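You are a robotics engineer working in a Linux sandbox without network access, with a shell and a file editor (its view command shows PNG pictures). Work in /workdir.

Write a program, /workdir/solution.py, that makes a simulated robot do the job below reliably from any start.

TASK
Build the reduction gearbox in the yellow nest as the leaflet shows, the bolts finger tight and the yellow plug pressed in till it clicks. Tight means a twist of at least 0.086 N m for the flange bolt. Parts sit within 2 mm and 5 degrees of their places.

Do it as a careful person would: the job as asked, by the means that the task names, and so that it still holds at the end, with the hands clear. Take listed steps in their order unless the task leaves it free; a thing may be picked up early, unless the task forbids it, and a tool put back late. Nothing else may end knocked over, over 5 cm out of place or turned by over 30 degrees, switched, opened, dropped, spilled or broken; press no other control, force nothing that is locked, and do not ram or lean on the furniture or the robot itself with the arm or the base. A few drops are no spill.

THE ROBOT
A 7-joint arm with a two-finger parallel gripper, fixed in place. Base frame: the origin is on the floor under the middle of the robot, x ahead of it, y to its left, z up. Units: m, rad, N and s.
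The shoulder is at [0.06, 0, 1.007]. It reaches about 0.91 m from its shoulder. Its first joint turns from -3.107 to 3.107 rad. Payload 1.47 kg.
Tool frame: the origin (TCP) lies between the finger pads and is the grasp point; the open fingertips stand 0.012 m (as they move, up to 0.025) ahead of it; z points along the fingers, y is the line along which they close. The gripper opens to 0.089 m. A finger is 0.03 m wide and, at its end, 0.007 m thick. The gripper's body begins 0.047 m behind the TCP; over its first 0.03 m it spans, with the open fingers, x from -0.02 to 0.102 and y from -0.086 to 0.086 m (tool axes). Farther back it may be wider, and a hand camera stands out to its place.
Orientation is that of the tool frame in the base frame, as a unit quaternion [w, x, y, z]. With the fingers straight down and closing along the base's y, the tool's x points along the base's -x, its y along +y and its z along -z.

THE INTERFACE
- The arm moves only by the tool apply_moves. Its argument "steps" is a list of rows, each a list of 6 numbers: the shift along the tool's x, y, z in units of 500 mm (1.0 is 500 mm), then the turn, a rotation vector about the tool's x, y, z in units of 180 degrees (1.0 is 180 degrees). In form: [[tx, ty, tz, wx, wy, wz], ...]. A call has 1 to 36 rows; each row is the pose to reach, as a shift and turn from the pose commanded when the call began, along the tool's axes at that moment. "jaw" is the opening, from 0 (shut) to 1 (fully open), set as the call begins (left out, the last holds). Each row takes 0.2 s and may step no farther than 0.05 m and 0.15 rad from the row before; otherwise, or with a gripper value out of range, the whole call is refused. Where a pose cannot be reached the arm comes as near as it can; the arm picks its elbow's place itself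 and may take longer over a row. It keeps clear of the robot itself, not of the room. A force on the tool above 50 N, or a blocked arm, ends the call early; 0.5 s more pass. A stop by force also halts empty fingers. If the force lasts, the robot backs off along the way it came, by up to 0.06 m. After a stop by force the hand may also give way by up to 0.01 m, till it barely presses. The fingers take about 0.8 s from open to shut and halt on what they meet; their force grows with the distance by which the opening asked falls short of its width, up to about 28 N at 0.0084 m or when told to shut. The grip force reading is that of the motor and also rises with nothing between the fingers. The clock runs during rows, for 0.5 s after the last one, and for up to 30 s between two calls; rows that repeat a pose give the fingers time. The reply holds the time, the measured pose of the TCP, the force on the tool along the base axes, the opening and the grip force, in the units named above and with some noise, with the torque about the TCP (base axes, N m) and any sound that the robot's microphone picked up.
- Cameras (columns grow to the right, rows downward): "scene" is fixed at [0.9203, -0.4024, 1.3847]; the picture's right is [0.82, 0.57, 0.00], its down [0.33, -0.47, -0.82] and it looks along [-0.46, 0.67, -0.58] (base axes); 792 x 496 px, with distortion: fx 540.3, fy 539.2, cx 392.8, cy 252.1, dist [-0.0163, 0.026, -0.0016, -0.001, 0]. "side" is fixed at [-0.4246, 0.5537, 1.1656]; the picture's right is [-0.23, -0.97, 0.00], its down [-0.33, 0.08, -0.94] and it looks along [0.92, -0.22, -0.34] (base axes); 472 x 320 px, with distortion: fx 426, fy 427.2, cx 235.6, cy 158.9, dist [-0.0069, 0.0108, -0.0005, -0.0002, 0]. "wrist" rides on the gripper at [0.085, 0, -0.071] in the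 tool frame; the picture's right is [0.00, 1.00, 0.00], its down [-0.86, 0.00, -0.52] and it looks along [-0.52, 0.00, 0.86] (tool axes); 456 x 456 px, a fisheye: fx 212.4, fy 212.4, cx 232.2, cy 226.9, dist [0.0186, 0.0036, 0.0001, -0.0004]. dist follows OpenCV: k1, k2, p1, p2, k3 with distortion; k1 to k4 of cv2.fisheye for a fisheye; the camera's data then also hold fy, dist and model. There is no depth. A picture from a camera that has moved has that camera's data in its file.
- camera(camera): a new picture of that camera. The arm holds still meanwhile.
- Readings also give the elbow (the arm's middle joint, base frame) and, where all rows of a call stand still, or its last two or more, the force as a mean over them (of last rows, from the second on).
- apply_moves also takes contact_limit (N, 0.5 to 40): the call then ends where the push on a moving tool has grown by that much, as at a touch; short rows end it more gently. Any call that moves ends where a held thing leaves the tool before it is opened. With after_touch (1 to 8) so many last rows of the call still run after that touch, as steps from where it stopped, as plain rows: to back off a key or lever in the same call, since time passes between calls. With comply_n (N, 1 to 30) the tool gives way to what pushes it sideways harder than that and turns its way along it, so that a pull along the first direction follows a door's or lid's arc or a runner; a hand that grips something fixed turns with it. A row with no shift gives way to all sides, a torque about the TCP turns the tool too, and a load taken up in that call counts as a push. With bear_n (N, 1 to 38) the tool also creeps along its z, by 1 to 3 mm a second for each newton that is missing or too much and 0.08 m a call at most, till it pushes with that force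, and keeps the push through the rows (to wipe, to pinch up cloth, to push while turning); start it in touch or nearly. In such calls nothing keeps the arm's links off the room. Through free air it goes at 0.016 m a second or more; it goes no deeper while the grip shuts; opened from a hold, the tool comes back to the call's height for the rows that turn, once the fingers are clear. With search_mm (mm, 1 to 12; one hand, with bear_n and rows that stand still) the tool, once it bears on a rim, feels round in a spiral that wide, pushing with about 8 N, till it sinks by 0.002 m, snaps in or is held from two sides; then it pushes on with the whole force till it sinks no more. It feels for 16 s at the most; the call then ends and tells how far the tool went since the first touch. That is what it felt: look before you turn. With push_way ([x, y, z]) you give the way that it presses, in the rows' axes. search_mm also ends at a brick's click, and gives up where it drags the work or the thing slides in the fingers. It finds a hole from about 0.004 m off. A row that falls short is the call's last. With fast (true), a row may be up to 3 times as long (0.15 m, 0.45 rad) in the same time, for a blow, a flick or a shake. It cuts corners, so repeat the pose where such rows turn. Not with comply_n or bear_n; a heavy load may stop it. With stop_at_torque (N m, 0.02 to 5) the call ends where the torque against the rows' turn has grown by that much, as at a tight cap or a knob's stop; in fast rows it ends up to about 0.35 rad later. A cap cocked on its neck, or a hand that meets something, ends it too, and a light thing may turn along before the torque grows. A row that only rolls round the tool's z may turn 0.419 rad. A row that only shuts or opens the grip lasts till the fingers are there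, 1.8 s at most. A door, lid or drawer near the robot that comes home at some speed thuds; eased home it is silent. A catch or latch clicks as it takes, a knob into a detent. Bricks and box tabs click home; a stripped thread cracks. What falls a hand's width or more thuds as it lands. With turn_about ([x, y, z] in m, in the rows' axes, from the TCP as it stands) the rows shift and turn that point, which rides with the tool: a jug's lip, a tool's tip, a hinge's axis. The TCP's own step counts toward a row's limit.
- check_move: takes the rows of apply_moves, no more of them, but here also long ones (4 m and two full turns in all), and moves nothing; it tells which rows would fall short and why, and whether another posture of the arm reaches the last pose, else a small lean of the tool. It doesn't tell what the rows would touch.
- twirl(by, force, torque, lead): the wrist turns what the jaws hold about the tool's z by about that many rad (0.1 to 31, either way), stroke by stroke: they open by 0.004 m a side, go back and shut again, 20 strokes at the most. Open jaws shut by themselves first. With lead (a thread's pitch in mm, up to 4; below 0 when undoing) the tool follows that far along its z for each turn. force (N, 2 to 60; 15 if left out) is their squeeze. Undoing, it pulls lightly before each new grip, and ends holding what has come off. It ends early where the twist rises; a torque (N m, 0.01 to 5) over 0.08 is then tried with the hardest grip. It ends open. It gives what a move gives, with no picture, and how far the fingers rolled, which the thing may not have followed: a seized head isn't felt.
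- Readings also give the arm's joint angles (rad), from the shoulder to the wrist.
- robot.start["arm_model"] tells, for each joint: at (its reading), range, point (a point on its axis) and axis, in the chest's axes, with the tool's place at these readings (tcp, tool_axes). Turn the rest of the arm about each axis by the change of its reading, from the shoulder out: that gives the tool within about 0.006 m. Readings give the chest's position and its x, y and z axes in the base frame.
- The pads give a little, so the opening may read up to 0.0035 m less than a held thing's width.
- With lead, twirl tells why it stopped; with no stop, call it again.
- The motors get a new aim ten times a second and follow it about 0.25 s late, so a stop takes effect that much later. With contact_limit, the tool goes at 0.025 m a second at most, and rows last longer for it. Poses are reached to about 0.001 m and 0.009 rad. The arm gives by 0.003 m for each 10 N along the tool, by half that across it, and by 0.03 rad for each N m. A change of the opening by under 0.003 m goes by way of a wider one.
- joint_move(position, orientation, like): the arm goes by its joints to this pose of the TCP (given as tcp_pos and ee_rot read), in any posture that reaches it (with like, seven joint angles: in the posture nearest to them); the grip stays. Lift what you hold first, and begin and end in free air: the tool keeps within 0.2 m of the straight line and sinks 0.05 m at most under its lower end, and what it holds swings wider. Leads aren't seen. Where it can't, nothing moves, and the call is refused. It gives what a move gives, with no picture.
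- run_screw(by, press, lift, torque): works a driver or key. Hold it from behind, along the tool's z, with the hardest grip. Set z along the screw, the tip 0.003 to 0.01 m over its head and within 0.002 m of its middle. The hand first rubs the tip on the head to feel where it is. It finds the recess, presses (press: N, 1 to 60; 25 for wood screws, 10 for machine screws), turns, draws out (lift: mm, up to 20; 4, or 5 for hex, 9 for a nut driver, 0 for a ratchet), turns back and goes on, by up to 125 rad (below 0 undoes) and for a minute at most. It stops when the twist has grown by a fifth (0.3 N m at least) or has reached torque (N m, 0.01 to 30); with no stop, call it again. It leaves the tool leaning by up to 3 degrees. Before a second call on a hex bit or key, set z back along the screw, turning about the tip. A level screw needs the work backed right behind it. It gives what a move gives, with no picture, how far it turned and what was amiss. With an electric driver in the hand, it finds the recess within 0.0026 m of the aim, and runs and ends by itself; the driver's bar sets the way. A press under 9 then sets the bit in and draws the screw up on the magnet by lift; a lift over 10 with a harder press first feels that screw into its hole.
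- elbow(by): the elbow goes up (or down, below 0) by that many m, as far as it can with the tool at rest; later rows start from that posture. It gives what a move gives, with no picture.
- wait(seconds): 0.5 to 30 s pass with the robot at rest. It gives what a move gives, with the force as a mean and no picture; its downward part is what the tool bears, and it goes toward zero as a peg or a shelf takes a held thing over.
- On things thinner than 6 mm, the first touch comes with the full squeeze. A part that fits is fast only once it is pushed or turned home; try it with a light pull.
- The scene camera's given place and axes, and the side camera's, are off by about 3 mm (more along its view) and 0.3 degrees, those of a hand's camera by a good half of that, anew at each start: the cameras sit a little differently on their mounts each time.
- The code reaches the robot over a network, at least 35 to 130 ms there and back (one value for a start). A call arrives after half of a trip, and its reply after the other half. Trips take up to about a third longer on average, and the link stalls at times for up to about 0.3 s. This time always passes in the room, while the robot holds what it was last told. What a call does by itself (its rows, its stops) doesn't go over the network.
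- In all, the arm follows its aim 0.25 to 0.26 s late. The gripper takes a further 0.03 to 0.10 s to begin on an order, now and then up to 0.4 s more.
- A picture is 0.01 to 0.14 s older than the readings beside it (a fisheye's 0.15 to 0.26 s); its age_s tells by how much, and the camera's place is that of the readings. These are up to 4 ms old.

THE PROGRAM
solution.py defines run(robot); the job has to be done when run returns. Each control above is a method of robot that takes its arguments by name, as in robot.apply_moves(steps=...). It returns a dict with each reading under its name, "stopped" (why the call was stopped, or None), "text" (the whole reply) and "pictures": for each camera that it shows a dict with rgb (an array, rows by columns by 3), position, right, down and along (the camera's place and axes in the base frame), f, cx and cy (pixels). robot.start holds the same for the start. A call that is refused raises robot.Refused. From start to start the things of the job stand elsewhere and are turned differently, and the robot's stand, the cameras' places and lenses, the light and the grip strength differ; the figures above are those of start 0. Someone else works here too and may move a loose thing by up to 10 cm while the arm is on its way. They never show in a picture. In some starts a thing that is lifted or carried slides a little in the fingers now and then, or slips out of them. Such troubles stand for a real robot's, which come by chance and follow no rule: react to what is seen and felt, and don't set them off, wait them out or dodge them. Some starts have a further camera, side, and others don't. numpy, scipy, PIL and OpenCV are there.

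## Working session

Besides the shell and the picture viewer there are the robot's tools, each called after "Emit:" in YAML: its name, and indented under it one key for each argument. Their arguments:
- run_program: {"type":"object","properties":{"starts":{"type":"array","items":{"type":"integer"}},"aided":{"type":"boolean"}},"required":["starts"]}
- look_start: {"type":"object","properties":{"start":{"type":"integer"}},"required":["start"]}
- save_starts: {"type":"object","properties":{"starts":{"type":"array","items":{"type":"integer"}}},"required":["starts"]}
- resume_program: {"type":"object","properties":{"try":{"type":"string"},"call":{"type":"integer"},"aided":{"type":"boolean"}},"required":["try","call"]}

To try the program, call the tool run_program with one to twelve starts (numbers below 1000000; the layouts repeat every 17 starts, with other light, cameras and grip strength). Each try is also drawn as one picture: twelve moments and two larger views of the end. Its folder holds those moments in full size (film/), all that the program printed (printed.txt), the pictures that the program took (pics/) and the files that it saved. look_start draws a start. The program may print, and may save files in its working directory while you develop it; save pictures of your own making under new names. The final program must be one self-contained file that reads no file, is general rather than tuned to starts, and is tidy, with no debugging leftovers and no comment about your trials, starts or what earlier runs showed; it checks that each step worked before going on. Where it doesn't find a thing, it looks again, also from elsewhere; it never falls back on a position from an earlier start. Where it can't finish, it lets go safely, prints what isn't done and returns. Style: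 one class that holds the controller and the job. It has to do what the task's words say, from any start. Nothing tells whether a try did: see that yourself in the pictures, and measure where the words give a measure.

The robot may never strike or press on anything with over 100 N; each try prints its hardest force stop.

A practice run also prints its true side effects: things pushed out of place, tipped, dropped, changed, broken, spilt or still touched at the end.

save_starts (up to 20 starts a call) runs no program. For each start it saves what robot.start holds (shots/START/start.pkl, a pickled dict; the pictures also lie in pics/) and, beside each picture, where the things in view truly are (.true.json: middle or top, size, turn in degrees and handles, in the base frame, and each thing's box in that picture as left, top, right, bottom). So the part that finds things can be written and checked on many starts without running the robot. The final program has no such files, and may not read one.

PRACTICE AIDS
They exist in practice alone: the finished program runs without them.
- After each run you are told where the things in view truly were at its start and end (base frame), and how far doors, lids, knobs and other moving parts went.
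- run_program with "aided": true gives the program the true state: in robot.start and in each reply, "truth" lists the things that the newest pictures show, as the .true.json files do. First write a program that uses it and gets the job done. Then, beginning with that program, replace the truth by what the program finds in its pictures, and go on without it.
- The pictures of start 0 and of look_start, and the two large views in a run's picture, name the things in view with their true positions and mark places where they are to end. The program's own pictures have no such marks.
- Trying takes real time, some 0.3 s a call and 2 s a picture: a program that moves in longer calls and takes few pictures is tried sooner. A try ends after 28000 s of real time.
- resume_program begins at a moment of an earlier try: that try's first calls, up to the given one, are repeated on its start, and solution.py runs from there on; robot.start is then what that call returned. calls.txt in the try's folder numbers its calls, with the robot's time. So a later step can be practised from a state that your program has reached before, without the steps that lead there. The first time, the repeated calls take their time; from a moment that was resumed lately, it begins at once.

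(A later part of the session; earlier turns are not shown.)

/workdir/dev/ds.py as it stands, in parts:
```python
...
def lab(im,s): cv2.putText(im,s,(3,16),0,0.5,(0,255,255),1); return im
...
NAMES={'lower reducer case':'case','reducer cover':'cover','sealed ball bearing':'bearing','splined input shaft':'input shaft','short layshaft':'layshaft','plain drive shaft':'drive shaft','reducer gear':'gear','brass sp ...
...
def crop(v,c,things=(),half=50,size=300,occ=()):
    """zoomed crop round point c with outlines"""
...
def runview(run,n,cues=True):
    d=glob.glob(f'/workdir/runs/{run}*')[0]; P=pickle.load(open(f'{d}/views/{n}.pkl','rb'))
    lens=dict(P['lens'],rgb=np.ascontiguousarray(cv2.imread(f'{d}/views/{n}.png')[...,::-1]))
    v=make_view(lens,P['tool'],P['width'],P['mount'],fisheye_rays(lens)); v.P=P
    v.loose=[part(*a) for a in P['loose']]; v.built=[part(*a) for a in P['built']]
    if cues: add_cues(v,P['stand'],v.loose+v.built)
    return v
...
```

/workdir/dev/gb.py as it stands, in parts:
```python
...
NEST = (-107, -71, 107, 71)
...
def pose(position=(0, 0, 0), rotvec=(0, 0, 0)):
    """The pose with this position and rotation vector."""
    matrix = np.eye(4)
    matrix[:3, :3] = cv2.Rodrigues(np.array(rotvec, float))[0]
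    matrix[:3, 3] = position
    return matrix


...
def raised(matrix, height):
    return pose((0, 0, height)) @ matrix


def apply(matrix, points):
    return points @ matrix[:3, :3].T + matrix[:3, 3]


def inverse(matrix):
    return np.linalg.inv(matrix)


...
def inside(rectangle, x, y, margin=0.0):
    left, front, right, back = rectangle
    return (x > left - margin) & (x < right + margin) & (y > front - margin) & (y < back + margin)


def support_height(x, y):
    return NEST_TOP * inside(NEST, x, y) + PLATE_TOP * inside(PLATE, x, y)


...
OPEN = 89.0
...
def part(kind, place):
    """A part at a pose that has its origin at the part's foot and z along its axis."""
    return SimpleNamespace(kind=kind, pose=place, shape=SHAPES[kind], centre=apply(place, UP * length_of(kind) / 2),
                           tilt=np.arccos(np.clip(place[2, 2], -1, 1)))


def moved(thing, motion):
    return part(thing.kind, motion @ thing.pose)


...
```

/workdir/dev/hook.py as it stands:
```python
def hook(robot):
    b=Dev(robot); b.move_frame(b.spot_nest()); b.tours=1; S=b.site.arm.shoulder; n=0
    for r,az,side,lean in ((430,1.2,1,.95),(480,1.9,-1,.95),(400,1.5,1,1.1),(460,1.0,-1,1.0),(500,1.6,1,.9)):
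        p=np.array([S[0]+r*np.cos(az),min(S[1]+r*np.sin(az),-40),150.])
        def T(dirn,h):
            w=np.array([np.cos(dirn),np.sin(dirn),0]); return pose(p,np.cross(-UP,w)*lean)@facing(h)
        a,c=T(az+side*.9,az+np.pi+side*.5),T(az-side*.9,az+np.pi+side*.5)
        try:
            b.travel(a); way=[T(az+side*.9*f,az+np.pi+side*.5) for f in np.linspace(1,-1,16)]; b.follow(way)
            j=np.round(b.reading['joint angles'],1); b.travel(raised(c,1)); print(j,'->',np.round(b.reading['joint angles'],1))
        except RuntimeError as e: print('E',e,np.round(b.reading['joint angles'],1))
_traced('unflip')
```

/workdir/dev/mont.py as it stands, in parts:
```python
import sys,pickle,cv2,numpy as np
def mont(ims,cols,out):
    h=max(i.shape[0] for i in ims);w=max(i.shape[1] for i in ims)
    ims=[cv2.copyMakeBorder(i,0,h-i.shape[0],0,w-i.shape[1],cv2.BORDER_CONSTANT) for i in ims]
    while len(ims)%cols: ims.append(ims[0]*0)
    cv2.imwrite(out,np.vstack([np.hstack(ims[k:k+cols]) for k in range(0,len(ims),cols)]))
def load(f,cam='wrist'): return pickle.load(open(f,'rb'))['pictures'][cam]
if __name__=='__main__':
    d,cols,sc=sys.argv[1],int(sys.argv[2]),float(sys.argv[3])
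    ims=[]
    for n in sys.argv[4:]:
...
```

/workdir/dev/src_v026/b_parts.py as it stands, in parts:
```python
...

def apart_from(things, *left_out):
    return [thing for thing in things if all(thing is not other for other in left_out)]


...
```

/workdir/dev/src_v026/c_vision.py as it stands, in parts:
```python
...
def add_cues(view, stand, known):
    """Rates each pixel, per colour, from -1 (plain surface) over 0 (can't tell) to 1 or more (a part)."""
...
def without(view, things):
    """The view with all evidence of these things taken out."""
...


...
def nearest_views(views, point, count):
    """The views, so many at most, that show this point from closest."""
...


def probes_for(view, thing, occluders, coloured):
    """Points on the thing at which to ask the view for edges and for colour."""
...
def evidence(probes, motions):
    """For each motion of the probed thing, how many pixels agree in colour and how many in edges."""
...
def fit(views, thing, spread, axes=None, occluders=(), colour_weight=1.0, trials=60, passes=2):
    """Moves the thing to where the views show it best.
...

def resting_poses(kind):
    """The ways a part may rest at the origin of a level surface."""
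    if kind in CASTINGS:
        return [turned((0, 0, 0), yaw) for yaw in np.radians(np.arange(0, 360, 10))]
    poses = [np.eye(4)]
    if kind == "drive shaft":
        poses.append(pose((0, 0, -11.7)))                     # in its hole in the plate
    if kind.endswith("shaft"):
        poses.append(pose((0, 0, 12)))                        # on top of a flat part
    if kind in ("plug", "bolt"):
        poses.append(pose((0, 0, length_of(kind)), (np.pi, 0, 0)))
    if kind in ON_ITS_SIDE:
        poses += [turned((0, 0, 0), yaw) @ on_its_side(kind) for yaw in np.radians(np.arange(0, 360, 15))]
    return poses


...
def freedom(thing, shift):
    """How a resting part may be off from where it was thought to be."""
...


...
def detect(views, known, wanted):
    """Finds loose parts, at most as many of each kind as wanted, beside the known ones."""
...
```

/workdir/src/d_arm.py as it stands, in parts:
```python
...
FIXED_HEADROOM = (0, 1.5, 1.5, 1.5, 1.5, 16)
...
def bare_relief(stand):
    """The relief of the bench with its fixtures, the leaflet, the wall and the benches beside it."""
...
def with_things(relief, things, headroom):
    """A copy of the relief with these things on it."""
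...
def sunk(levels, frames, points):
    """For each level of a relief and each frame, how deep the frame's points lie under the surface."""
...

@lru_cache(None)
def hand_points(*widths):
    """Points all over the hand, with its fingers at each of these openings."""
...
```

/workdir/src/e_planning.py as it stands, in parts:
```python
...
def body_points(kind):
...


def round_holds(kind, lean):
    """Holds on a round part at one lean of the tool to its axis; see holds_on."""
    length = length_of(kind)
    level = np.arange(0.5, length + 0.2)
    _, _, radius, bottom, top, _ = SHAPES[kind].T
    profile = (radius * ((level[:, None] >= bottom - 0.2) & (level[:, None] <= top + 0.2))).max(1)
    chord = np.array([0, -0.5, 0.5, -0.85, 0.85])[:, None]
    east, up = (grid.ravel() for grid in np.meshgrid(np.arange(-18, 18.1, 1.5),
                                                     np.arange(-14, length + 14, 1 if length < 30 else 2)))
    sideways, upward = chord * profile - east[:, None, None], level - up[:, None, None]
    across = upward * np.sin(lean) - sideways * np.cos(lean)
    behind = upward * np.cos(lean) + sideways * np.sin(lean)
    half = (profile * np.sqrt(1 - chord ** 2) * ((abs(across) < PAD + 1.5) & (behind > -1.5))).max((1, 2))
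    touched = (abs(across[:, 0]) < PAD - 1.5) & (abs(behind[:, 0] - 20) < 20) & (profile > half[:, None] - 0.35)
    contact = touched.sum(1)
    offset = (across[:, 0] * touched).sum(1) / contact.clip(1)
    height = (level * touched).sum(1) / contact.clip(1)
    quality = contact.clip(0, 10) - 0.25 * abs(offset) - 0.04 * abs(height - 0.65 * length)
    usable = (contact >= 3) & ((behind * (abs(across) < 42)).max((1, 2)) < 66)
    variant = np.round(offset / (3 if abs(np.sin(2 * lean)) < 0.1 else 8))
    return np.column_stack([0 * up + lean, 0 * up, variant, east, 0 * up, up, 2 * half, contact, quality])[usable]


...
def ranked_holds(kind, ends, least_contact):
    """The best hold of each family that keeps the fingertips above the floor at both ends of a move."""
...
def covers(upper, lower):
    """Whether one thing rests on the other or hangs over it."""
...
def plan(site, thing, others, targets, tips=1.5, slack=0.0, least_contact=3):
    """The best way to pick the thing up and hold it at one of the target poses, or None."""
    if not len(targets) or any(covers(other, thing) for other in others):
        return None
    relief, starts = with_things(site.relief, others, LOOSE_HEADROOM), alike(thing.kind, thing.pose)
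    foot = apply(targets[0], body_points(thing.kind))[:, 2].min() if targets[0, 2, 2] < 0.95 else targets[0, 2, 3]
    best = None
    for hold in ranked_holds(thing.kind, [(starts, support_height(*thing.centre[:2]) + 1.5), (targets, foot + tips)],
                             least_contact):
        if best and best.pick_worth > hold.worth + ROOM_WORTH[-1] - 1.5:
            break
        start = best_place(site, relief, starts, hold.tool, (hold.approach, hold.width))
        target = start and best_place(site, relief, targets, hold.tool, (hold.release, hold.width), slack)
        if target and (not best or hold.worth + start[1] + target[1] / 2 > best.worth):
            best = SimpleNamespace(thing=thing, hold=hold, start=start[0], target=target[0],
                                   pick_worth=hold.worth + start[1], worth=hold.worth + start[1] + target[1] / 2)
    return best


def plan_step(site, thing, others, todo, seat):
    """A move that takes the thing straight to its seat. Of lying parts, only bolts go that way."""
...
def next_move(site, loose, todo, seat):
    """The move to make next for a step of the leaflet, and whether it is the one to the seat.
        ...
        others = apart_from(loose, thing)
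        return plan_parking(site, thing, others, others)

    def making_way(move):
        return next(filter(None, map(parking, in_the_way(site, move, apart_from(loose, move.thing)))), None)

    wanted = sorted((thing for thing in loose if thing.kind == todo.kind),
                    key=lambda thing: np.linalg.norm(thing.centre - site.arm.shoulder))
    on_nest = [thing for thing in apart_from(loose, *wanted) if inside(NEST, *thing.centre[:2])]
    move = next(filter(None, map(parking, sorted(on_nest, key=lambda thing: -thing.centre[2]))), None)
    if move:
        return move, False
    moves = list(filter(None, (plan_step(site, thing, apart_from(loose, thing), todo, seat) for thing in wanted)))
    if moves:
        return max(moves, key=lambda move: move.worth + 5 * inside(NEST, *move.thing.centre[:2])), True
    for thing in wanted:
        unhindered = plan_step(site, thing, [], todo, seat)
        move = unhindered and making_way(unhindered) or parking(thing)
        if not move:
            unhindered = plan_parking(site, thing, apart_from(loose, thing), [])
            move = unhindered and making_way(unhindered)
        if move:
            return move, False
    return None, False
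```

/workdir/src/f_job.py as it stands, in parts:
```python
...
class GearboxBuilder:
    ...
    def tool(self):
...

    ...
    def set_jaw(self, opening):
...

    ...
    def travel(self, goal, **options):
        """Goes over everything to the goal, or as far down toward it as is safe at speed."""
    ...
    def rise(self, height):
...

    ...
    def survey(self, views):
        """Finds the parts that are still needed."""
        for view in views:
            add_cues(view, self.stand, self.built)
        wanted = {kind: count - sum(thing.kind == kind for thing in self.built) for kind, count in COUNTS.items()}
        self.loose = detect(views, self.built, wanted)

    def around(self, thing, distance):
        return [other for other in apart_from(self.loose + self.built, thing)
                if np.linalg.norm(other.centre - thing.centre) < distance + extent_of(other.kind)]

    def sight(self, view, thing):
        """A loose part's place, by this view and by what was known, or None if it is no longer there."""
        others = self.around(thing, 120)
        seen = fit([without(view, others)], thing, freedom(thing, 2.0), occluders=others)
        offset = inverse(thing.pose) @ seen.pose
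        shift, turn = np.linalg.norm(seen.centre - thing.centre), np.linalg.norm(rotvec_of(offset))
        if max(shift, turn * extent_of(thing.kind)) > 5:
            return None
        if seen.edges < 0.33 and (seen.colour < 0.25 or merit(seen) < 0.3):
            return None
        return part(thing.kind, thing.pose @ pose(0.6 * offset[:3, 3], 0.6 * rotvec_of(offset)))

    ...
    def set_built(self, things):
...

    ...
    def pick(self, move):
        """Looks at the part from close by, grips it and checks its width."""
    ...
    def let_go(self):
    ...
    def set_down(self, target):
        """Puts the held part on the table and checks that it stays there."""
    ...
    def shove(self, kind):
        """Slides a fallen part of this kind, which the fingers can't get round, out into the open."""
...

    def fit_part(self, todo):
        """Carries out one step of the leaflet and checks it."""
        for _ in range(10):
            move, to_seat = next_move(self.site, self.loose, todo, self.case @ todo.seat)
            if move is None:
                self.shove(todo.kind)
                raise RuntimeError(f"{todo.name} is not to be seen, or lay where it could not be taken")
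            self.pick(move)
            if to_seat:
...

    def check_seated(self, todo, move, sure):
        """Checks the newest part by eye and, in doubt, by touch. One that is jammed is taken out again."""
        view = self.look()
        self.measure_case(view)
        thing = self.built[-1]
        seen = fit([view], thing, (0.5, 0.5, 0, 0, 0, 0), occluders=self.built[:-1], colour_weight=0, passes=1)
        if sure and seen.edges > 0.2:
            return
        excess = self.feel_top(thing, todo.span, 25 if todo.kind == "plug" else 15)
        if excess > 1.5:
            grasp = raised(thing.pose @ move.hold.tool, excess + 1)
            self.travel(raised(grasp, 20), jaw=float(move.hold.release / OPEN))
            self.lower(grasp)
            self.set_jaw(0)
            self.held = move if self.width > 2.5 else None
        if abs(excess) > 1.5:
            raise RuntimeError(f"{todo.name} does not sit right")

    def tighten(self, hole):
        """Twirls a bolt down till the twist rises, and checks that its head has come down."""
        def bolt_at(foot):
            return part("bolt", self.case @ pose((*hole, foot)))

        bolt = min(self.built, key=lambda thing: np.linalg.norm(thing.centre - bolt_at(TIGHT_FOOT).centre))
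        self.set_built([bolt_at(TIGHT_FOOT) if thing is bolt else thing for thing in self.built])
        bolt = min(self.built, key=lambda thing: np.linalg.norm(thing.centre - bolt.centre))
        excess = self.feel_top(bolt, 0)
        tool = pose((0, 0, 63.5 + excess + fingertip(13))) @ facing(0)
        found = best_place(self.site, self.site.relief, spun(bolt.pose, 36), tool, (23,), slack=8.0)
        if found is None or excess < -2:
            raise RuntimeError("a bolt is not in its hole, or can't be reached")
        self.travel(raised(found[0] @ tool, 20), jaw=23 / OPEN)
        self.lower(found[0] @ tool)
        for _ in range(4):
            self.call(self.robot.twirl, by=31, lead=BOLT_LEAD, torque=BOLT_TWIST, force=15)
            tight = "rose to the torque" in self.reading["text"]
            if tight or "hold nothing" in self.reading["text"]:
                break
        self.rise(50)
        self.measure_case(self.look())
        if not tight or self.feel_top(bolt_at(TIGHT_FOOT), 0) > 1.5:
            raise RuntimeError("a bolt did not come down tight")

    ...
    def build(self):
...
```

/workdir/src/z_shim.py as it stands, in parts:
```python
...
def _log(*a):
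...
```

```bash
cd /workdir && grep -c "> unflip" runs/030_start3/log.txt; grep -c "refused" runs/030_start3/log.txt; cat > dev/t56.py <<'EOF'
from ds import *
run=sys.argv[1]; ns=list(map(int,sys.argv[2:])); ims=[]
for n in ns:
    v=runview(run,n,False); ims.append(lab(crop(v,np.array([0,0,35.]),[],95,300),str(n)))
mont(ims,4,'v/m.png')
EOF
python3 dev/t56.py 029_start9 52 55 58 59 62 66 67 70 73 74 85 88
```

```text
5
0
```

View /workdir/v/m.png

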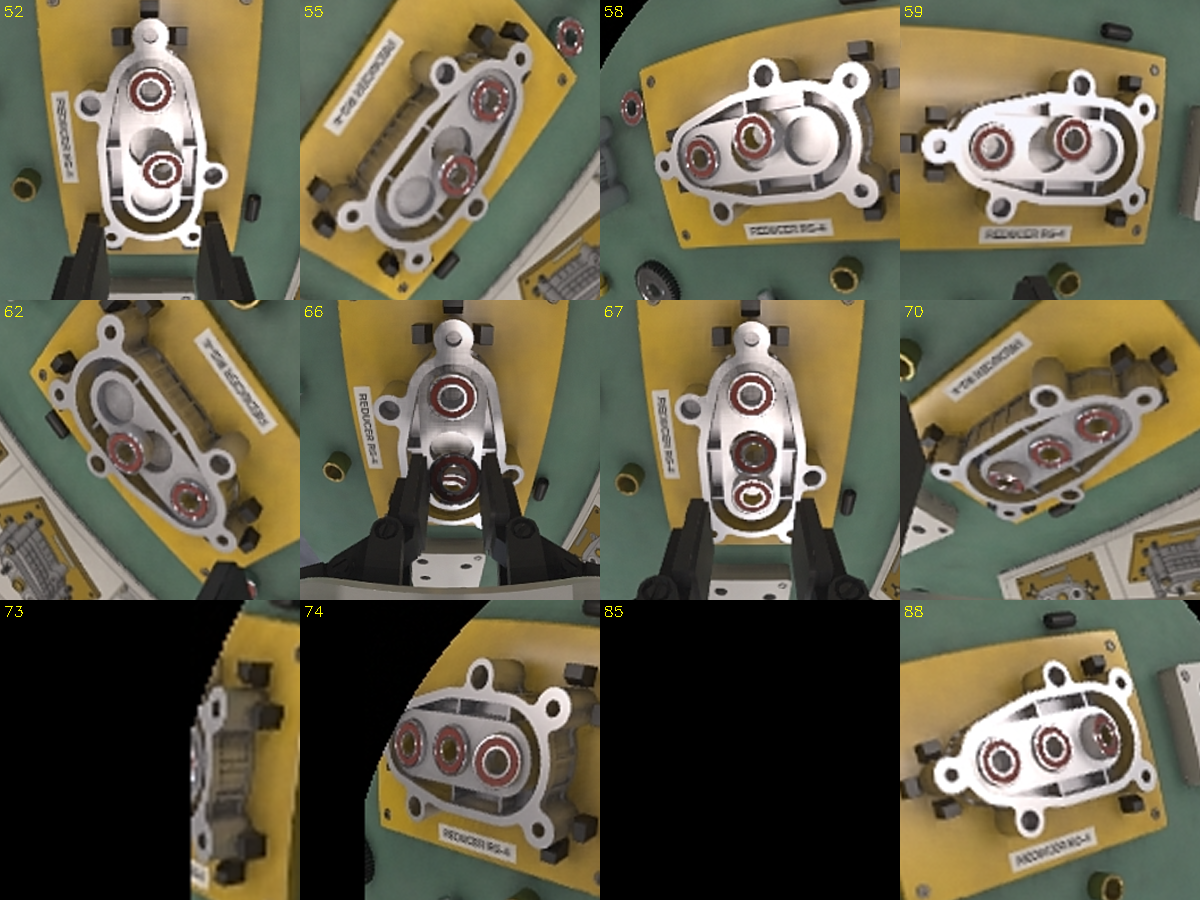

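```bash
cd /workdir && python3 - <<'EOF'
p='src/e_planning.py'; s=open(p).read()
old=s[s.index('@lru_cache(None)\ndef body_points'):s.index('def round_holds')]
s=s.replace(old,''); open(p,'w').write(s)
p='src/c_vision.py'; s=open(p).read()
s=s.replace('def resting_poses(kind):',old+'def resting_poses(kind):'); open(p,'w').write(s)
p='src/d_arm.py'; s=open(p).read()
s+='''

def find_stray(views, built, relief, kind):
    """A part of this kind that has fallen onto the gearbox, or None."""
    views, rivals = nearest_views(views, built[-1].centre, 5), []
    motions = np.array([pose((x, y, 0)) for x in range(-84, 85, 4) for y in range(-52, 53, 4)])
    for place in resting_poses(kind):
        thing = part(kind, raised(place, built[-1].centre[2]))
        motions[:, 2, 3] = 0
        motions[:, 2, 3] = sunk(relief[:1], motions @ thing.pose, body_points(kind))[0] - 2
        area, edge = evidence(filter(None, (probes_for(view, thing, (), True) for view in views[:4])), motions)
        score = area + 2 * edge
        for _ in range(1 if thing.tilt > 0.1 else 5):
            best = score.argmax()
            rivals.append((score[best] * (1 if thing.tilt > 0.1 else 1.3), moved(thing, motions[best])))
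            score[np.linalg.norm((motions - motions[best])[:, :2, 3], axis=1) < 12] = -np.inf
    rivals = [fit(views, thing, (3, 3, 4, 0.2, 0.2, 0.1), occluders=built[1:], trials=200)
              for _, thing in sorted(rivals, key=lambda rival: -rival[0])[:8]]
    return [thing for thing in rivals if all(other.kind != kind or np.linalg.norm(other.centre - thing.centre) > 9
                                                for other in built)]
'''
open(p,'w').write(s)
EOF
./build.sh; cat > dev/t57.py <<'EOF'
from ds import *
def tourviews(run,last):
    V=[runview(run,n,False) for n in range(last-11,last+1)]; P=V[-1].P; built=V[-1].built
    for v in V: add_cues(v,P['stand'],built)
    return V,built,with_things(bare_relief(P['stand']),built,FIXED_HEADROOM),P
def tr(V,kind):
    out={}
    for v in V:
        for t in v.P['truth']:
            c=apply(inverse(v.P['bench']),np.array(t['centre'])*1e3)
            if NAMES.get(t['name'],t['name'].split()[-1])==kind and abs(c[0])<100 and abs(c[1])<70: out[tuple(c.round())]=t.get('tilt',0)
    return out
if __name__=='__main__':
    run=sys.argv[1]
    for a in sys.argv[2:]:
        last,kind=a.split(':'); V,built,R,P=tourviews(run,int(last)); t0=time.time(); S=find_stray(V,built,R,kind)
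        print(a,len(built),'true',[(*map(int,k),t) for k,t in tr(V,kind).items()],'%.0fs'%(time.time()-t0))
        for t in sorted(S,key=lambda t:-t.score)[:3]: print('    ',t.centre.round(),'tilt%.0f c%.2f e%.2f s%.0f a%.0f'%(np.degrees(t.tilt),t.colour,t.edges,t.score,t.area))
EOF
ls runs/029_start9/survey*; python3 dev/t57.py 029_start9 64:bearing 80:bearing 64:gear 64:spacer 64:dowel 64:layshaft
```

```text
runs/029_start9/survey110.pkl
runs/029_start9/survey12.pkl
runs/029_start9/survey125.pkl
runs/029_start9/survey138.pkl
runs/029_start9/survey152.pkl
runs/029_start9/survey169.pkl
runs/029_start9/survey185.pkl
runs/029_start9/survey26.pkl
runs/029_start9/survey44.pkl
runs/029_start9/survey64.pkl
runs/029_start9/survey80.pkl
runs/029_start9/survey93.pkl
64:bearing 2 true [(9, 8, 40, 0), (-39, 1, 32, 0)] 3s
     [10.  8. 40.] tilt6 c0.76 e0.38 s1522 a1945
     [ 9. 14. 44.] tilt87 c0.78 e0.24 s999 a1528
     [42. -2. 28.] tilt12 c0.59 e0.26 s899 a1938
80:bearing 3 true [(39, 1, 36, 17), (1, 1, 32, 0), (-37, 1, 32, 0)] 3s
     [38.  1. 36.] tilt23 c0.73 e0.43 s1686 a2165
     [39.  0. 36.] tilt25 c0.71 e0.42 s1656 a2203
     [ 2. -4. 50.] tilt87 c0.81 e0.18 s1135 a1930
64:gear 2 true [] 1s
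     [39. -3. 36.] tilt14 c0.79 e0.26 s3197 a5518
     [32.  7. 29.] tilt9 c0.80 e0.23 s3063 a5291
     [32.  5. 28.] tilt16 c0.79 e0.23 s3040 a5324
64:spacer 2 true [] 3s
     [45. -0. 43.] tilt117 c0.50 e0.05 s226 a1324
     [45. -0. 43.] tilt63 c0.50 e0.05 s226 a1324
     [51.  1. 36.] tilt128 c0.40 e0.12 s141 a1144
64:dowel 2 true [] 2s
     [-14.  20.  34.] tilt89 c0.52 e0.30 s313 a825
     [49. 22. 35.] tilt113 c0.31 e0.25 s96 a638
     [50. 22. 34.] tilt66 c0.28 e0.26 s81 a595
64:layshaft 2 true [] 4s
     [ 36. -10.  33.] tilt86 c0.85 e0.12 s1833 a3123
     [  6. -19.  39.] tilt90 c0.83 e0.03 s1633 a3261
     [  6. -19.  39.] tilt90 c0.83 e0.03 s1633 a3261
```

```bash
cd /workdir && python3 - <<'EOF'
p='src/d_arm.py'; s=open(p).read()
i=s.index('\n\ndef find_stray'); s=s[:i]; open(p,'w').write(s)
p='src/c_vision.py'; s=open(p).read()
s+='''

def stray_guesses(views, built, relief, kind):
    """The likeliest poses of a part that has fallen onto the gearbox."""
    views, rivals = nearest_views(views, built[-1].centre, 5), []
    motions = np.array([pose((x, y, 0)) for x in range(-84, 85, 4) for y in range(-52, 53, 4)])
    for place in resting_poses(kind):
        thing = part(kind, raised(place, built[-1].centre[2]))
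        motions[:, 2, 3] = 0
        motions[:, 2, 3] = sunk(relief[:1], motions @ thing.pose, body_points(kind))[0] - 2
        area, edge = evidence(filter(None, (probes_for(view, thing, (), True) for view in views[:4])), motions)
        score = (area + 2 * edge) * (1 if thing.tilt > 0.1 else 1.3)
        for _ in range(1 if thing.tilt > 0.1 else 5):
            best = score.argmax()
            rivals.append((score[best], moved(thing, motions[best])))
            score[np.linalg.norm((motions - motions[best])[:, :2, 3], axis=1) < 12] = -np.inf
    rivals = [fit(views, thing, (3, 3, 4, 0.2, 0.2, 0.1), occluders=built[1:], trials=200)
              for _, thing in sorted(rivals, key=lambda rival: -rival[0])[:8]]
    return [thing for thing in rivals if not any(coincide(thing, other) for other in built)]


def find_stray(views, built, relief, kind):
    """A list of the part of this kind that has fallen onto the gearbox, if there is one."""
    found = [thing for thing in stray_guesses(views, built, relief, kind) if thing.edges > 0.3 and thing.colour > 0.55]
    return sorted(found, key=lambda thing: -thing.score)[:1]
'''
open(p,'w').write(s)
p='src/b_parts.py'; s=open(p).read()
s=s.replace('''def apart_from(''','''def coincide(thing, other):
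    return thing.kind == other.kind and np.linalg.norm(thing.centre - other.centre) < 8


def apart_from(''')
open(p,'w').write(s)
p='src/e_planning.py'; s=open(p).read()
s=s.replace('''    best = None
    for hold in ranked_holds(thing.kind, [(starts, support_height(*thing.centre[:2]) + 1.5), (targets, foot + tips)],
                             least_contact):
''','''    ground, best = thing.centre[2] + min(sunk(site.relief[:1], [np.eye(4)], [thing.centre])[0, 0], 0), None
    for hold in ranked_holds(thing.kind, [(starts, ground + 1.5), (targets, foot + tips)], least_contact):
''')
old=s[s.index('    on_nest = [thing for thing in apart_from(loose, *wanted)'):s.index('    for thing in wanted:\n        unhindered')]
new='''    moves = list(filter(None, (plan_step(site, thing, apart_from(loose, thing), todo, seat) for thing in wanted)))
    on_nest = [thing for thing in apart_from(loose, *(move.thing for move in moves)) if inside(NEST, *thing.centre[:2])]
    move = next(filter(None, map(parking, sorted(on_nest, key=lambda thing: -thing.centre[2]))), None)
    if move:
        return move, False
    if moves:
        return max(moves, key=lambda move: (inside(NEST, *move.thing.centre[:2]), move.worth)), True
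'''
s=s.replace(old,new); open(p,'w').write(s)

p='src/f_job.py'; s=open(p).read()
s=s.replace('''        """Finds the parts that are still needed."""''','''        """Finds the parts that are still needed, on the bench or else on the gearbox."""''')
s=s.replace('''        self.loose = detect(views, self.built, wanted)
''','''        self.loose = detect(views, self.built, wanted)
        for kind, count in wanted.items():
            if self.built and sum(thing.kind == kind for thing in self.loose) < count:
                self.loose += find_stray(views, self.built, self.site.relief, kind)
''')
s=s.replace('''        seen = fit([without(view, others)], thing, freedom(thing, 2.0), occluders=others)
''','''        beneath = [other for other in self.built if covers(thing, other)]
        seen = fit([without(view, apart_from(others, *beneath))], thing, freedom(thing, 2.0), occluders=others)
''')
old=s[s.index('    def fit_part(self, todo):'):s.index('    def tighten(self')]
new='''    def fetch(self, todo):
        """Picks up the part for a step, after any moves that have to come first, and returns its move."""
        for _ in range(10):
            move, to_seat = next_move(self.site, self.loose, todo, self.case @ todo.seat)
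            if move is None:
                self.shove(todo.kind)
                raise RuntimeError(f"{todo.name} is not to be seen, or lay where it could not be taken")
            self.pick(move)
            if to_seat:
                return move
            self.set_down(move.target)
        raise RuntimeError(f"{todo.name} can't be brought into a good position")

    def put_in(self, todo, move, spin):
        """Takes the held part to its seat and lets go; tells whether it surely went home."""
        try:
            self.clicked = False
            sure = self.insert(todo, spin) < 1.5 and (self.clicked or todo.kind != "plug")
            self.let_go()
            return sure
        except RuntimeError:
            if self.held or np.linalg.norm((self.tool @ inverse(move.hold.tool) - move.target)[:2, 3]) > 15:
                raise
        self.set_jaw(move.hold.release)                       # it slipped over its seat and may have gone in
        self.rise(70)
        return False

    def fit_part(self, todo):
        """Carries out one step of the leaflet and checks it. A part that fell into the seat is pressed home."""
        fallen = [thing for thing in self.loose if coincide(thing, part(todo.kind, self.case @ todo.seat))]
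        if fallen and self.built:
            self.loose, spin, move, sure = apart_from(self.loose, *fallen), todo.seat, None, False
        else:
            move = self.fetch(todo)
            spin = inverse(self.case) @ move.target
            sure = self.put_in(todo, move, spin)
        self.set_built(self.built + [part(todo.kind, self.case @ spin)])
        try:
            self.check_seated(todo, move, sure)
        except RuntimeError:
            self.set_built(self.built[:-1])
            raise

'''+old[old.index('    def check_seated'):].replace("        if excess > 1.5:\n","        if excess > 1.5 and move:\n")
s=s.replace(old,new); open(p,'w').write(s)
EOF
sed -i 's/S=find_stray(V/S=stray_guesses(V/' dev/t57.py
cat > dev/hook_drop.py <<'EOF'
def hook(robot):
    class B(Dev):
        def insert(self,todo,spin):
            if todo.kind!='case' and id(todo) not in seen and rng.random()<{'bearing':.55,'bolt':.3}.get(todo.kind,.5):
                seen.add(id(todo)); target=self.case@spin; goal=target@self.held.hold.tool
                d=self.tool[:2,3]-goal[:2,3]; d=d/np.linalg.norm(d)*rng.uniform(3,45)+rng.normal(0,2,2); sh=pose((*d,0))
                depth=sunk(self.site.relief[-1:],[sh@target],body_points(todo.kind))[0,0]
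                self.travel(sh@raised(goal,max(depth,0))); _log('DROP',todo.name,len(self.built),d)
                self.set_jaw(min(self.width+12,OPEN)); name,self.held=todo.kind,None; self.set_jaw(0)
                raise RuntimeError(f'the {name} was let go')
            seen.add(id(todo)); return super().insert(todo,spin)
    b=B(robot); seen=set(); rng=np.random.default_rng(int(robot.start['pictures']['scene']['rgb'].sum())); b.build()
EOF
cp dev/hook_drop.py dev/hook.py; ./build.sh dev; python3 -c "import solution" && python3 dev/t34.py q 1 5 9 2>&1 | cut -c1-250
```

```text
1 22 moves 11s PARK input (68,-63) lean0/0 tip(0,48) w23.4->(230,-100) | PARK dowel(-0,-5) lean0/0 tip(0,7) w23.5->(40,-120) | gear(-382,142) lean30/30 tip(-12,11) w13.0
5 22 moves 5s PARK input (-38,-34) lean0/0 tip(0,48) w23.4->(50,-130) | PARK dowel(48,35) lean0/0 tip(9,7) w19.4->(260,90)
9 21 moves 6s PARK input (-37,28) lean0/0 tip(0,48) w23.4->(-250,-100)
```

Emit:
run_program:
  starts: [2,4,6,9,11,12]
  aided: true

```text
start 2: the program ran to its end; ended at 1796 s after 983 calls; force stops 0; side effects: none; picture: runs/031_start2/film.png
truly, at the start (base frame, m): lower reducer case middle [0.201, 0.505, 0.743], turned -52.0 degrees; reducer cover middle [0.281, 0.605, 0.757], turned -47.0 degrees; sealed ball bearing middle [0.355, 0.262, 0.736], turned -129.0 degrees; sealed ball bearing middle [0.338, 0.327, 0.736], turned -19.0 degrees; sealed ball bearing middle [0.768, 0.337, 0.736], turned 16.0 degrees; sealed ball bearing middle [0.644, 0.014, 0.736], turned 53.0 degrees; sealed ball bearing middle [0.723, 0.277, 0.736], turned -29.0 degrees; sealed ball bearing middle [0.546, 0.123, 0.736], turned -67.0 degrees; splined input shaft middle [0.577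, 0.178, 0.774], turned -160.0 degrees; short layshaft middle [0.607, 0.05, 0.759], turned 115.0 degrees; plain drive shaft middle [0.682, 0.191, 0.784], turned -45.0 degrees; reducer gear middle [0.344, 0.718, 0.736], turned 105.0 degrees; reducer gear middle [0.167, 0.688, 0.736], turned 169.0 degrees; brass spacer tube middle [0.41, 0.291, 0.739], turned 79.0 degrees; black dowel middle [0.636, 0.129, 0.741], turned -118.0 degrees; black dowel middle [0.411, 0.351, 0.753], turned -83.0 degrees
truly, at the end (base frame, m): lower reducer case middle [0.444, 0.404, 0.755], turned -45.0 degrees; reducer cover middle [0.281, 0.605, 0.757], turned -47.0 degrees; sealed ball bearing middle [0.443, 0.402, 0.762], turned -34.0 degrees; sealed ball bearing middle [0.417, 0.429, 0.762], turned 76.0 degrees; sealed ball bearing middle [0.768, 0.337, 0.736], turned 16.0 degrees; sealed ball bearing middle [0.259, 0.416, 0.736], turned -146.0 degrees; sealed ball bearing middle [0.723, 0.277, 0.736], turned -29.0 degrees; sealed ball bearing middle [0.47, 0.375, 0.762], turned -131.0 degrees; splined input shaft middle [0.577, 0.178, 0.774], turned -160.0 degrees; short layshaft middle [0.607, 0.05, 0.759], turned 115.0 degrees; plain drive shaft middle [0.471, 0.375, 0.8], turned -14.0 degrees; reducer gear middle [0.344, 0.718, 0.736], turned 105.0 degrees; reducer gear middle [0.471, 0.375, 0.777], turned -89.0 degrees; brass spacer tube middle [0.42, 0.338, 0.756], turned 101.0 degrees; black dowel middle [0.636, 0.129, 0.741], turned -118.0 degrees; black dowel middle [0.48, 0.183, 0.741], turned -103.0 degrees
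Setback: the bearing was let go.
Setback: a lower bearing does not sit right.
Setback: a lower bearing does not go into its place.
Setback: the bearing was let go.
Setback: the gear was let go.
Setback: the spacer does not sit right.
Setback: the spacer is not to be seen, or lay where it could not be taken.
Setback: the spacer is not to be seen, or lay where it could not be taken.
Setback: the spacer is not to be seen, or lay where it could not be taken.
Setback: the spacer is not to be seen, or lay where it could not be taken.
Setback: the spacer is not to be seen, or lay where it could not be taken.
Setback: the spacer is not to be seen, or lay where it could not be taken.
Setback: the spacer is not to be seen, or lay where it could not be taken.
Setback: the spacer is not to be seen, or lay where it could not be taken.
Giving up, because the spacer is not to be seen, or lay where it could not be taken. Not done: fit the spacer, fit the layshaft, fit the layshaft's gear, fit the input shaft, fit an upper bearing, fit an upper bearing, fit an upper bearing, fit a dowel, fit a dowel, fit the cover, fit a bolt, fit a bolt, fit a bolt, tighten a bolt, tighten a bolt, tighten a bolt, fit the plug.

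start 4: the program ran to its end; ended at 2352 s after 1303 calls; force stops 0; side effects: none; picture: runs/031_start4/film.png
truly, at the start (base frame, m): lower reducer case middle [0.133, 0.422, 0.743], turned -85.0 degrees; reducer cover middle [0.223, 0.733, 0.757], turned 45.0 degrees; sealed ball bearing middle [0.328, 0.521, 0.736], turned 75.0 degrees; sealed ball bearing middle [0.311, 0.27, 0.736], turned 67.0 degrees; sealed ball bearing middle [0.207, 0.273, 0.736], turned -25.0 degrees; sealed ball bearing middle [0.613, 0.125, 0.736], turned -149.0 degrees; sealed ball bearing middle [0.649, 0.178, 0.736], turned 104.0 degrees; sealed ball bearing middle [0.679, 0.366, 0.736], turned 110.0 degrees; splined input shaft middle [0.386, 0.415, 0.786], turned -168.0 degrees; short layshaft middle [0.379, 0.081, 0.759], turned 63.0 degrees; plain drive shaft middle [0.54, 0.191, 0.784], turned -45.0 degrees; reducer gear middle [0.126, 0.773, 0.736], turned -116.0 degrees; reducer gear middle [0.011, 0.593, 0.736], turned 37.0 degrees; brass spacer tube middle [0.235, 0.215, 0.739], turned 4.0 degrees; black dowel middle [0.373, 0.17, 0.741], turned 45.0 degrees; black dowel middle [0.484, 0.388, 0.741], turned 143.0 degrees
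truly, at the end (base frame, m): lower reducer case middle [0.304, 0.404, 0.755], turned -45.0 degrees; reducer cover middle [0.223, 0.733, 0.757], turned 45.0 degrees; sealed ball bearing middle [0.33, 0.376, 0.807], turned -45.0 degrees; sealed ball bearing middle [0.302, 0.338, 0.756], turned -130.0 degrees; sealed ball bearing middle [0.277, 0.429, 0.762], turned 52.0 degrees; sealed ball bearing middle [0.33, 0.376, 0.762], turned -7.0 degrees; sealed ball bearing middle [0.303, 0.402, 0.762], turned -135.0 degrees; sealed ball bearing middle [0.303, 0.403, 0.807], turned -5.0 degrees; splined input shaft middle [0.277, 0.429, 0.8], turned -78.0 degrees; short layshaft middle [0.303, 0.402, 0.785], turned 94.0 degrees; plain drive shaft middle [0.33, 0.376, 0.8], turned 158.0 degrees; reducer gear middle [0.303, 0.403, 0.793], turned -11.0 degrees; reducer gear middle [0.33, 0.376, 0.777], turned 9.0 degrees; brass spacer tube middle [0.33, 0.376, 0.792], turned 135.0 degrees; black dowel middle [0.373, 0.17, 0.741], turned 45.0 degrees; black dowel middle [0.484, 0.388, 0.741], turned 143.0 degrees
Setback: the drive shaft slipped out of the fingers.
Setback: the gear was let go.
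Setback: the spacer was let go.
Setback: the layshaft was let go.
Setback: the gear was let go.
Setback: the robot refused a move: it found no way there; nothing moved.
Setback: the robot refused a move: it found no way there; nothing moved.
Setback: the robot refused a move: it found no way there; nothing moved.
Setback: the gear slipped out of the fingers.
Setback: the input shaft was let go.
Setback: the bearing was let go.
Setback: an upper bearing is not to be seen, or lay where it could not be taken.
Setback: an upper bearing is not to be seen, or lay where it could not be taken.
Setback: an upper bearing is not to be seen, or lay where it could not be taken.
Setback: an upper bearing is not to be seen, or lay where it could not be taken.
Setback: an upper bearing is not to be seen, or lay where it could not be taken.
Setback: an upper bearing is not to be seen, or lay where it could not be taken.
Setback: an upper bearing is not to be seen, or lay where it could not be taken.
Setback: an upper bearing is not to be seen, or lay where it could not be taken.
Setback: an upper bearing is not to be seen, or lay where it could not be taken.
Giving up, because an upper bearing is not to be seen, or lay where it could not be taken. Not done: fit an upper bearing, fit a dowel, fit a dowel, fit the cover, fit a bolt, fit a bolt, fit a bolt, tighten a bolt, tighten a bolt, tighten a bolt, fit the plug.

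start 6: the program ran to its end; ended at 2043 s after 1151 calls; force stops 0; side effects: none; picture: runs/031_start6/film.png
truly, at the start (base frame, m): lower reducer case middle [0.091, 0.415, 0.743], turned -58.0 degrees; reducer cover middle [0.173, 0.525, 0.757], turned -48.0 degrees; sealed ball bearing middle [0.253, 0.254, 0.736], turned 57.0 degrees; sealed ball bearing middle [0.539, -0.043, 0.736], turned -99.0 degrees; sealed ball bearing middle [0.482, 0.063, 0.736], turned 160.0 degrees; sealed ball bearing middle [0.533, 0.313, 0.736], turned 43.0 degrees; sealed ball bearing middle [0.447, 0.023, 0.736], turned -78.0 degrees; sealed ball bearing middle [0.699, 0.043, 0.736], turned 102.0 degrees; splined input shaft middle [0.546, 0.024, 0.774], turned 7.0 degrees; short layshaft middle [0.471, 0.318, 0.771], turned -43.0 degrees; plain drive shaft middle [0.611, 0.12, 0.784], turned -45.0 degrees; reducer gear middle [-0.005, 0.541, 0.736], turned -26.0 degrees; reducer gear middle [0.067, 0.613, 0.736], turned 117.0 degrees; brass spacer tube middle [0.351, 0.158, 0.739], turned -114.0 degrees; black dowel middle [0.388, 0.179, 0.741], turned 147.0 degrees; black dowel middle [0.459, 0.104, 0.741], turned 133.0 degrees
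truly, at the end (base frame, m): lower reducer case middle [0.374, 0.332, 0.755], turned -45.0 degrees; reducer cover middle [0.173, 0.525, 0.757], turned -48.0 degrees; sealed ball bearing middle [0.4, 0.303, 0.762], turned -31.0 degrees; sealed ball bearing middle [0.539, -0.043, 0.736], turned -99.0 degrees; sealed ball bearing middle [0.482, 0.063, 0.736], turned 160.0 degrees; sealed ball bearing middle [0.533, 0.313, 0.736], turned 43.0 degrees; sealed ball bearing middle [0.373, 0.33, 0.762], turned 53.0 degrees; sealed ball bearing middle [0.347, 0.356, 0.762], turned -39.0 degrees; splined input shaft middle [0.546, 0.024, 0.774], turned 7.0 degrees; short layshaft middle [0.203, 0.316, 0.759], turned -18.0 degrees; plain drive shaft middle [0.219, 0.62, 0.774], turned 50.0 degrees; reducer gear middle [0.219, 0.62, 0.75], turned -51.0 degrees; reducer gear middle [0.397, 0.304, 0.774], turned -31.0 degrees; brass spacer tube middle [0.396, 0.298, 0.789], turned -100.0 degrees; black dowel middle [0.388, 0.179, 0.741], turned 147.0 degrees; black dowel middle [0.459, 0.104, 0.741], turned 133.0 degrees
Setback: the bearing was let go.
Setback: the drive shaft's gear does not sit right.
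Setback: the gear or a part near it is not where it was.
Setback: the gear or a part near it is not where it was.
Setback: the drive shaft's gear does not sit right.
Setback: the gear did not stay where it was put.
Setback: the gear or a part near it is not where it was.
Setback: the gear or a part near it is not where it was.
Setback: the gear or a part near it is not where it was.
Setback: the spacer does not sit right.
Setback: the spacer is not to be seen, or lay where it could not be taken.
Setback: the spacer is not to be seen, or lay where it could not be taken.
Setback: the spacer is not to be seen, or lay where it could not be taken.
Setback: the spacer is not to be seen, or lay where it could not be taken.
Setback: the spacer is not to be seen, or lay where it could not be taken.
Setback: the spacer is not to be seen, or lay where it could not be taken.
Setback: the spacer is not to be seen, or lay where it could not be taken.
Setback: the spacer is not to be seen, or lay where it could not be taken.
Giving up, because the spacer is not to be seen, or lay where it could not be taken. Not done: fit the spacer, fit the layshaft, fit the layshaft's gear, fit the input shaft, fit an upper bearing, fit an upper bearing, fit an upper bearing, fit a dowel, fit a dowel, fit the cover, fit a bolt, fit a bolt, fit a bolt, tighten a bolt, tighten a bolt, tighten a bolt, fit the plug.

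start 9: the program ran to its end; ended at 1253 s after 726 calls; force stops 0; side effects: none; picture: runs/031_start9/film.png
truly, at the start (base frame, m): lower reducer case middle [0.472, 0.465, 0.743], turned -177.0 degrees; reducer cover middle [0.511, 0.314, 0.757], turned -91.0 degrees; sealed ball bearing middle [0.592, -0.179, 0.736], turned 116.0 degrees; sealed ball bearing middle [0.544, 0.193, 0.736], turned -158.0 degrees; sealed ball bearing middle [0.635, -0.282, 0.736], turned 57.0 degrees; sealed ball bearing middle [0.326, -0.293, 0.736], turned -111.0 degrees; sealed ball bearing middle [0.406, -0.321, 0.736], turned 41.0 degrees; sealed ball bearing middle [0.351, -0.14, 0.736], turned 5.0 degrees; splined input shaft middle [0.526, 0.107, 0.786], turned -171.0 degrees; short layshaft middle [0.372, -0.239, 0.759], turned -37.0 degrees; plain drive shaft middle [0.517, -0.247, 0.784], turned -90.0 degrees; reducer gear middle [0.386, 0.236, 0.736], turned 85.0 degrees; reducer gear middle [0.605, 0.379, 0.736], turned 6.0 degrees; brass spacer tube middle [0.399, 0.032, 0.739], turned 139.0 degrees; black dowel middle [0.325, -0.25, 0.741], turned 8.0 degrees; black dowel middle [0.404, -0.029, 0.741], turned -121.0 degrees
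truly, at the end (base frame, m): lower reducer case middle [0.499, 0.071, 0.755], turned -90.0 degrees; reducer cover middle [0.511, 0.314, 0.757], turned -91.0 degrees; sealed ball bearing middle [0.497, 0.07, 0.762], turned -132.0 degrees; sealed ball bearing middle [0.544, 0.193, 0.736], turned -158.0 degrees; sealed ball bearing middle [0.635, -0.282, 0.736], turned 57.0 degrees; sealed ball bearing middle [0.326, -0.293, 0.736], turned -111.0 degrees; sealed ball bearing middle [0.497, 0.032, 0.762], turned 175.0 degrees; sealed ball bearing middle [0.497, 0.107, 0.762], turned 122.0 degrees; splined input shaft middle [0.399, 0.32, 0.774], turned -147.0 degrees; short layshaft middle [0.497, 0.07, 0.785], turned 95.0 degrees; plain drive shaft middle [0.497, 0.032, 0.8], turned -19.0 degrees; reducer gear middle [0.497, 0.032, 0.777], turned 58.0 degrees; reducer gear middle [0.535, 0.09, 0.765], turned -40.0 degrees; brass spacer tube middle [0.497, 0.032, 0.792], turned 126.0 degrees; black dowel middle [0.325, -0.25, 0.741], turned 8.0 degrees; black dowel middle [0.404, -0.029, 0.741], turned -121.0 degrees
Setback: the gear was let go.
Setback: the layshaft's gear is not to be seen, or lay where it could not be taken.
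Setback: the layshaft's gear is not to be seen, or lay where it could not be taken.
Setback: the layshaft's gear is not to be seen, or lay where it could not be taken.
Setback: the layshaft's gear is not to be seen, or lay where it could not be taken.
Setback: the gear or a part near it is not where it was.
Setback: the layshaft's gear is not to be seen, or lay where it could not be taken.
Setback: the layshaft's gear is not to be seen, or lay where it could not be taken.
Setback: the layshaft's gear is not to be seen, or lay where it could not be taken.
Setback: the layshaft's gear is not to be seen, or lay where it could not be taken.
Giving up, because the layshaft's gear is not to be seen, or lay where it could not be taken. Not done: fit the layshaft's gear, fit the input shaft, fit an upper bearing, fit an upper bearing, fit an upper bearing, fit a dowel, fit a dowel, fit the cover, fit a bolt, fit a bolt, fit a bolt, tighten a bolt, tighten a bolt, tighten a bolt, fit the plug.

start 11: the program ran to its end; ended at 1791 s after 911 calls; force stops 0; side effects: none; picture: runs/031_start11/film.png
truly, at the start (base frame, m): lower reducer case middle [0.382, 0.419, 0.743], turned -87.0 degrees; reducer cover middle [0.53, 0.367, 0.757], turned 176.0 degrees; sealed ball bearing middle [0.315, -0.092, 0.736], turned 155.0 degrees; sealed ball bearing middle [0.584, 0.192, 0.736], turned -92.0 degrees; sealed ball bearing middle [0.671, -0.099, 0.736], turned -103.0 degrees; sealed ball bearing middle [0.409, 0.261, 0.736], turned -28.0 degrees; sealed ball bearing middle [0.365, 0.094, 0.736], turned -41.0 degrees; sealed ball bearing middle [0.601, -0.119, 0.736], turned 12.0 degrees; splined input shaft middle [0.702, -0.171, 0.774],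 turned 142.0 degrees; short layshaft middle [0.373, -0.109, 0.759], turned -166.0 degrees; plain drive shaft middle [0.517, -0.147, 0.784], turned -90.0 degrees; reducer gear middle [0.627, 0.511, 0.736], turned 108.0 degrees; reducer gear middle [0.529, 0.508, 0.736], turned 27.0 degrees; brass spacer tube middle [0.328, 0.304, 0.739], turned -120.0 degrees; black dowel middle [0.549, -0.103, 0.741], turned -161.0 degrees; black dowel middle [0.367, -0.189, 0.741], turned -131.0 degrees
truly, at the end (base frame, m): lower reducer case middle [0.5, 0.172, 0.755], turned -90.0 degrees; reducer cover middle [0.53, 0.367, 0.757], turned 176.0 degrees; sealed ball bearing middle [0.499, 0.171, 0.762], turned -52.0 degrees; sealed ball bearing middle [0.584, 0.192, 0.736], turned -92.0 degrees; sealed ball bearing middle [0.509, 0.091, 0.756], turned -19.0 degrees; sealed ball bearing middle [0.499, 0.134, 0.762], turned 64.0 degrees; sealed ball bearing middle [0.458, 0.197, 0.774], turned 80.0 degrees; sealed ball bearing middle [0.498, 0.208, 0.762], turned 143.0 degrees; splined input shaft middle [0.702, -0.171, 0.774], turned 142.0 degrees; short layshaft middle [0.373, -0.109, 0.759], turned -166.0 degrees; plain drive shaft middle [0.491, 0.116, 0.775], turned 167.0 degrees; reducer gear middle [0.627, 0.511, 0.736], turned 108.0 degrees; reducer gear middle [0.529, 0.508, 0.736], turned 27.0 degrees; brass spacer tube middle [0.328, 0.304, 0.739], turned -120.0 degrees; black dowel middle [0.549, -0.103, 0.741], turned -161.0 degrees; black dowel middle [0.367, -0.189, 0.741], turned -131.0 degrees
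Setback: the bearing was let go.
Setback: a lower bearing does not sit right.
Setback: a lower bearing does not go into its place.
Setback: the bearing was let go.
Setback: the drive shaft was let go.
Setback: the drive shaft is not to be seen, or lay where it could not be taken.
Setback: the drive shaft is not to be seen, or lay where it could not be taken.
Setback: the drive shaft is not to be seen, or lay where it could not be taken.
Setback: the drive shaft is not to be seen, or lay where it could not be taken.
Setback: the drive shaft is not to be seen, or lay where it could not be taken.
Setback: the drive shaft is not to be seen, or lay where it could not be taken.
Setback: the drive shaft is not to be seen, or lay where it could not be taken.
Setback: the drive shaft is not to be seen, or lay where it could not be taken.
Giving up, because the drive shaft is not to be seen, or lay where it could not be taken. Not done: fit the drive shaft, fit the drive shaft's gear, fit the spacer, fit the layshaft, fit the layshaft's gear, fit the input shaft, fit an upper bearing, fit an upper bearing, fit an upper bearing, fit a dowel, fit a dowel, fit the cover, fit a bolt, fit a bolt, fit a bolt, tighten a bolt, tighten a bolt, tighten a bolt, fit the plug.

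start 12: the program ran to its end; ended at 1591 s after 819 calls; force stops 0; side effects: none; picture: runs/031_start12/film.png
truly, at the start (base frame, m): lower reducer case middle [0.09, 0.449, 0.743], turned -54.0 degrees; reducer cover middle [0.245, 0.708, 0.757], turned 60.0 degrees; sealed ball bearing middle [0.202, 0.256, 0.736], turned 120.0 degrees; sealed ball bearing middle [0.259, 0.294, 0.736], turned -12.0 degrees; sealed ball bearing middle [0.476, -0.002, 0.736], turned 103.0 degrees; sealed ball bearing middle [0.485, 0.355, 0.736], turned -112.0 degrees; sealed ball bearing middle [0.586, 0.017, 0.736], turned 12.0 degrees; sealed ball bearing middle [0.499, 0.075, 0.736], turned 100.0 degrees; splined input shaft middle [0.166, 0.324, 0.774], turned 119.0 degrees; short layshaft middle [0.299, 0.25, 0.742], turned 68.0 degrees; plain drive shaft middle [0.576, 0.155, 0.784], turned -45.0 degrees; reducer gear middle [-0.055, 0.526, 0.736], turned -103.0 degrees; reducer gear middle [0.157, 0.591, 0.736], turned -4.0 degrees; brass spacer tube middle [0.297, 0.219, 0.739], turned -142.0 degrees; black dowel middle [0.414, 0.447, 0.741], turned 34.0 degrees; black dowel middle [0.313, 0.119, 0.741], turned -78.0 degrees
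truly, at the end (base frame, m): lower reducer case middle [0.339, 0.367, 0.755], turned -45.0 degrees; reducer cover middle [0.245, 0.708, 0.757], turned 60.0 degrees; sealed ball bearing middle [0.328, 0.319, 0.756], turned 135.0 degrees; sealed ball bearing middle [0.259, 0.294, 0.736], turned -12.0 degrees; sealed ball bearing middle [0.338, 0.365, 0.762], turned -121.0 degrees; sealed ball bearing middle [0.485, 0.355, 0.736], turned -112.0 degrees; sealed ball bearing middle [0.364, 0.338, 0.766], turned 178.0 degrees; sealed ball bearing middle [0.312, 0.392, 0.762], turned -52.0 degrees; splined input shaft middle [0.166, 0.324, 0.774], turned 119.0 degrees; short layshaft middle [0.299, 0.25, 0.742], turned 68.0 degrees; plain drive shaft middle [0.357, 0.329, 0.802], turned 63.0 degrees; reducer gear middle [0.361, 0.334, 0.78], turned -156.0 degrees; reducer gear middle [0.331, 0.373, 0.774], turned 117.0 degrees; brass spacer tube middle [0.297, 0.219, 0.739], turned -142.0 degrees; black dowel middle [0.414, 0.447, 0.741], turned 34.0 degrees; black dowel middle [0.313, 0.119, 0.741], turned -78.0 degrees
Setback: a lower bearing does not sit right.
Setback: the bearing was let go.
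Setback: a lower bearing does not sit right.
Setback: the gear was let go.
Setback: the drive shaft's gear does not sit right.
Setback: the drive shaft's gear is not to be seen, or lay where it could not be taken.
Setback: the gear or a part near it is not where it was.
Setback: the drive shaft's gear is not to be seen, or lay where it could not be taken.
Setback: the drive shaft's gear is not to be seen, or lay where it could not be taken.
Setback: the drive shaft's gear is not to be seen, or lay where it could not be taken.
Setback: the drive shaft's gear is not to be seen, or lay where it could not be taken.
Setback: the drive shaft's gear is not to be seen, or lay where it could not be taken.
Giving up, because the drive shaft's gear is not to be seen, or lay where it could not be taken. Not done: fit the drive shaft's gear, fit the spacer, fit the layshaft, fit the layshaft's gear, fit the input shaft, fit an upper bearing, fit an upper bearing, fit an upper bearing, fit a dowel, fit a dowel, fit the cover, fit a bolt, fit a bolt, fit a bolt, tighten a bolt, tighten a bolt, tighten a bolt, fit the plug.
```

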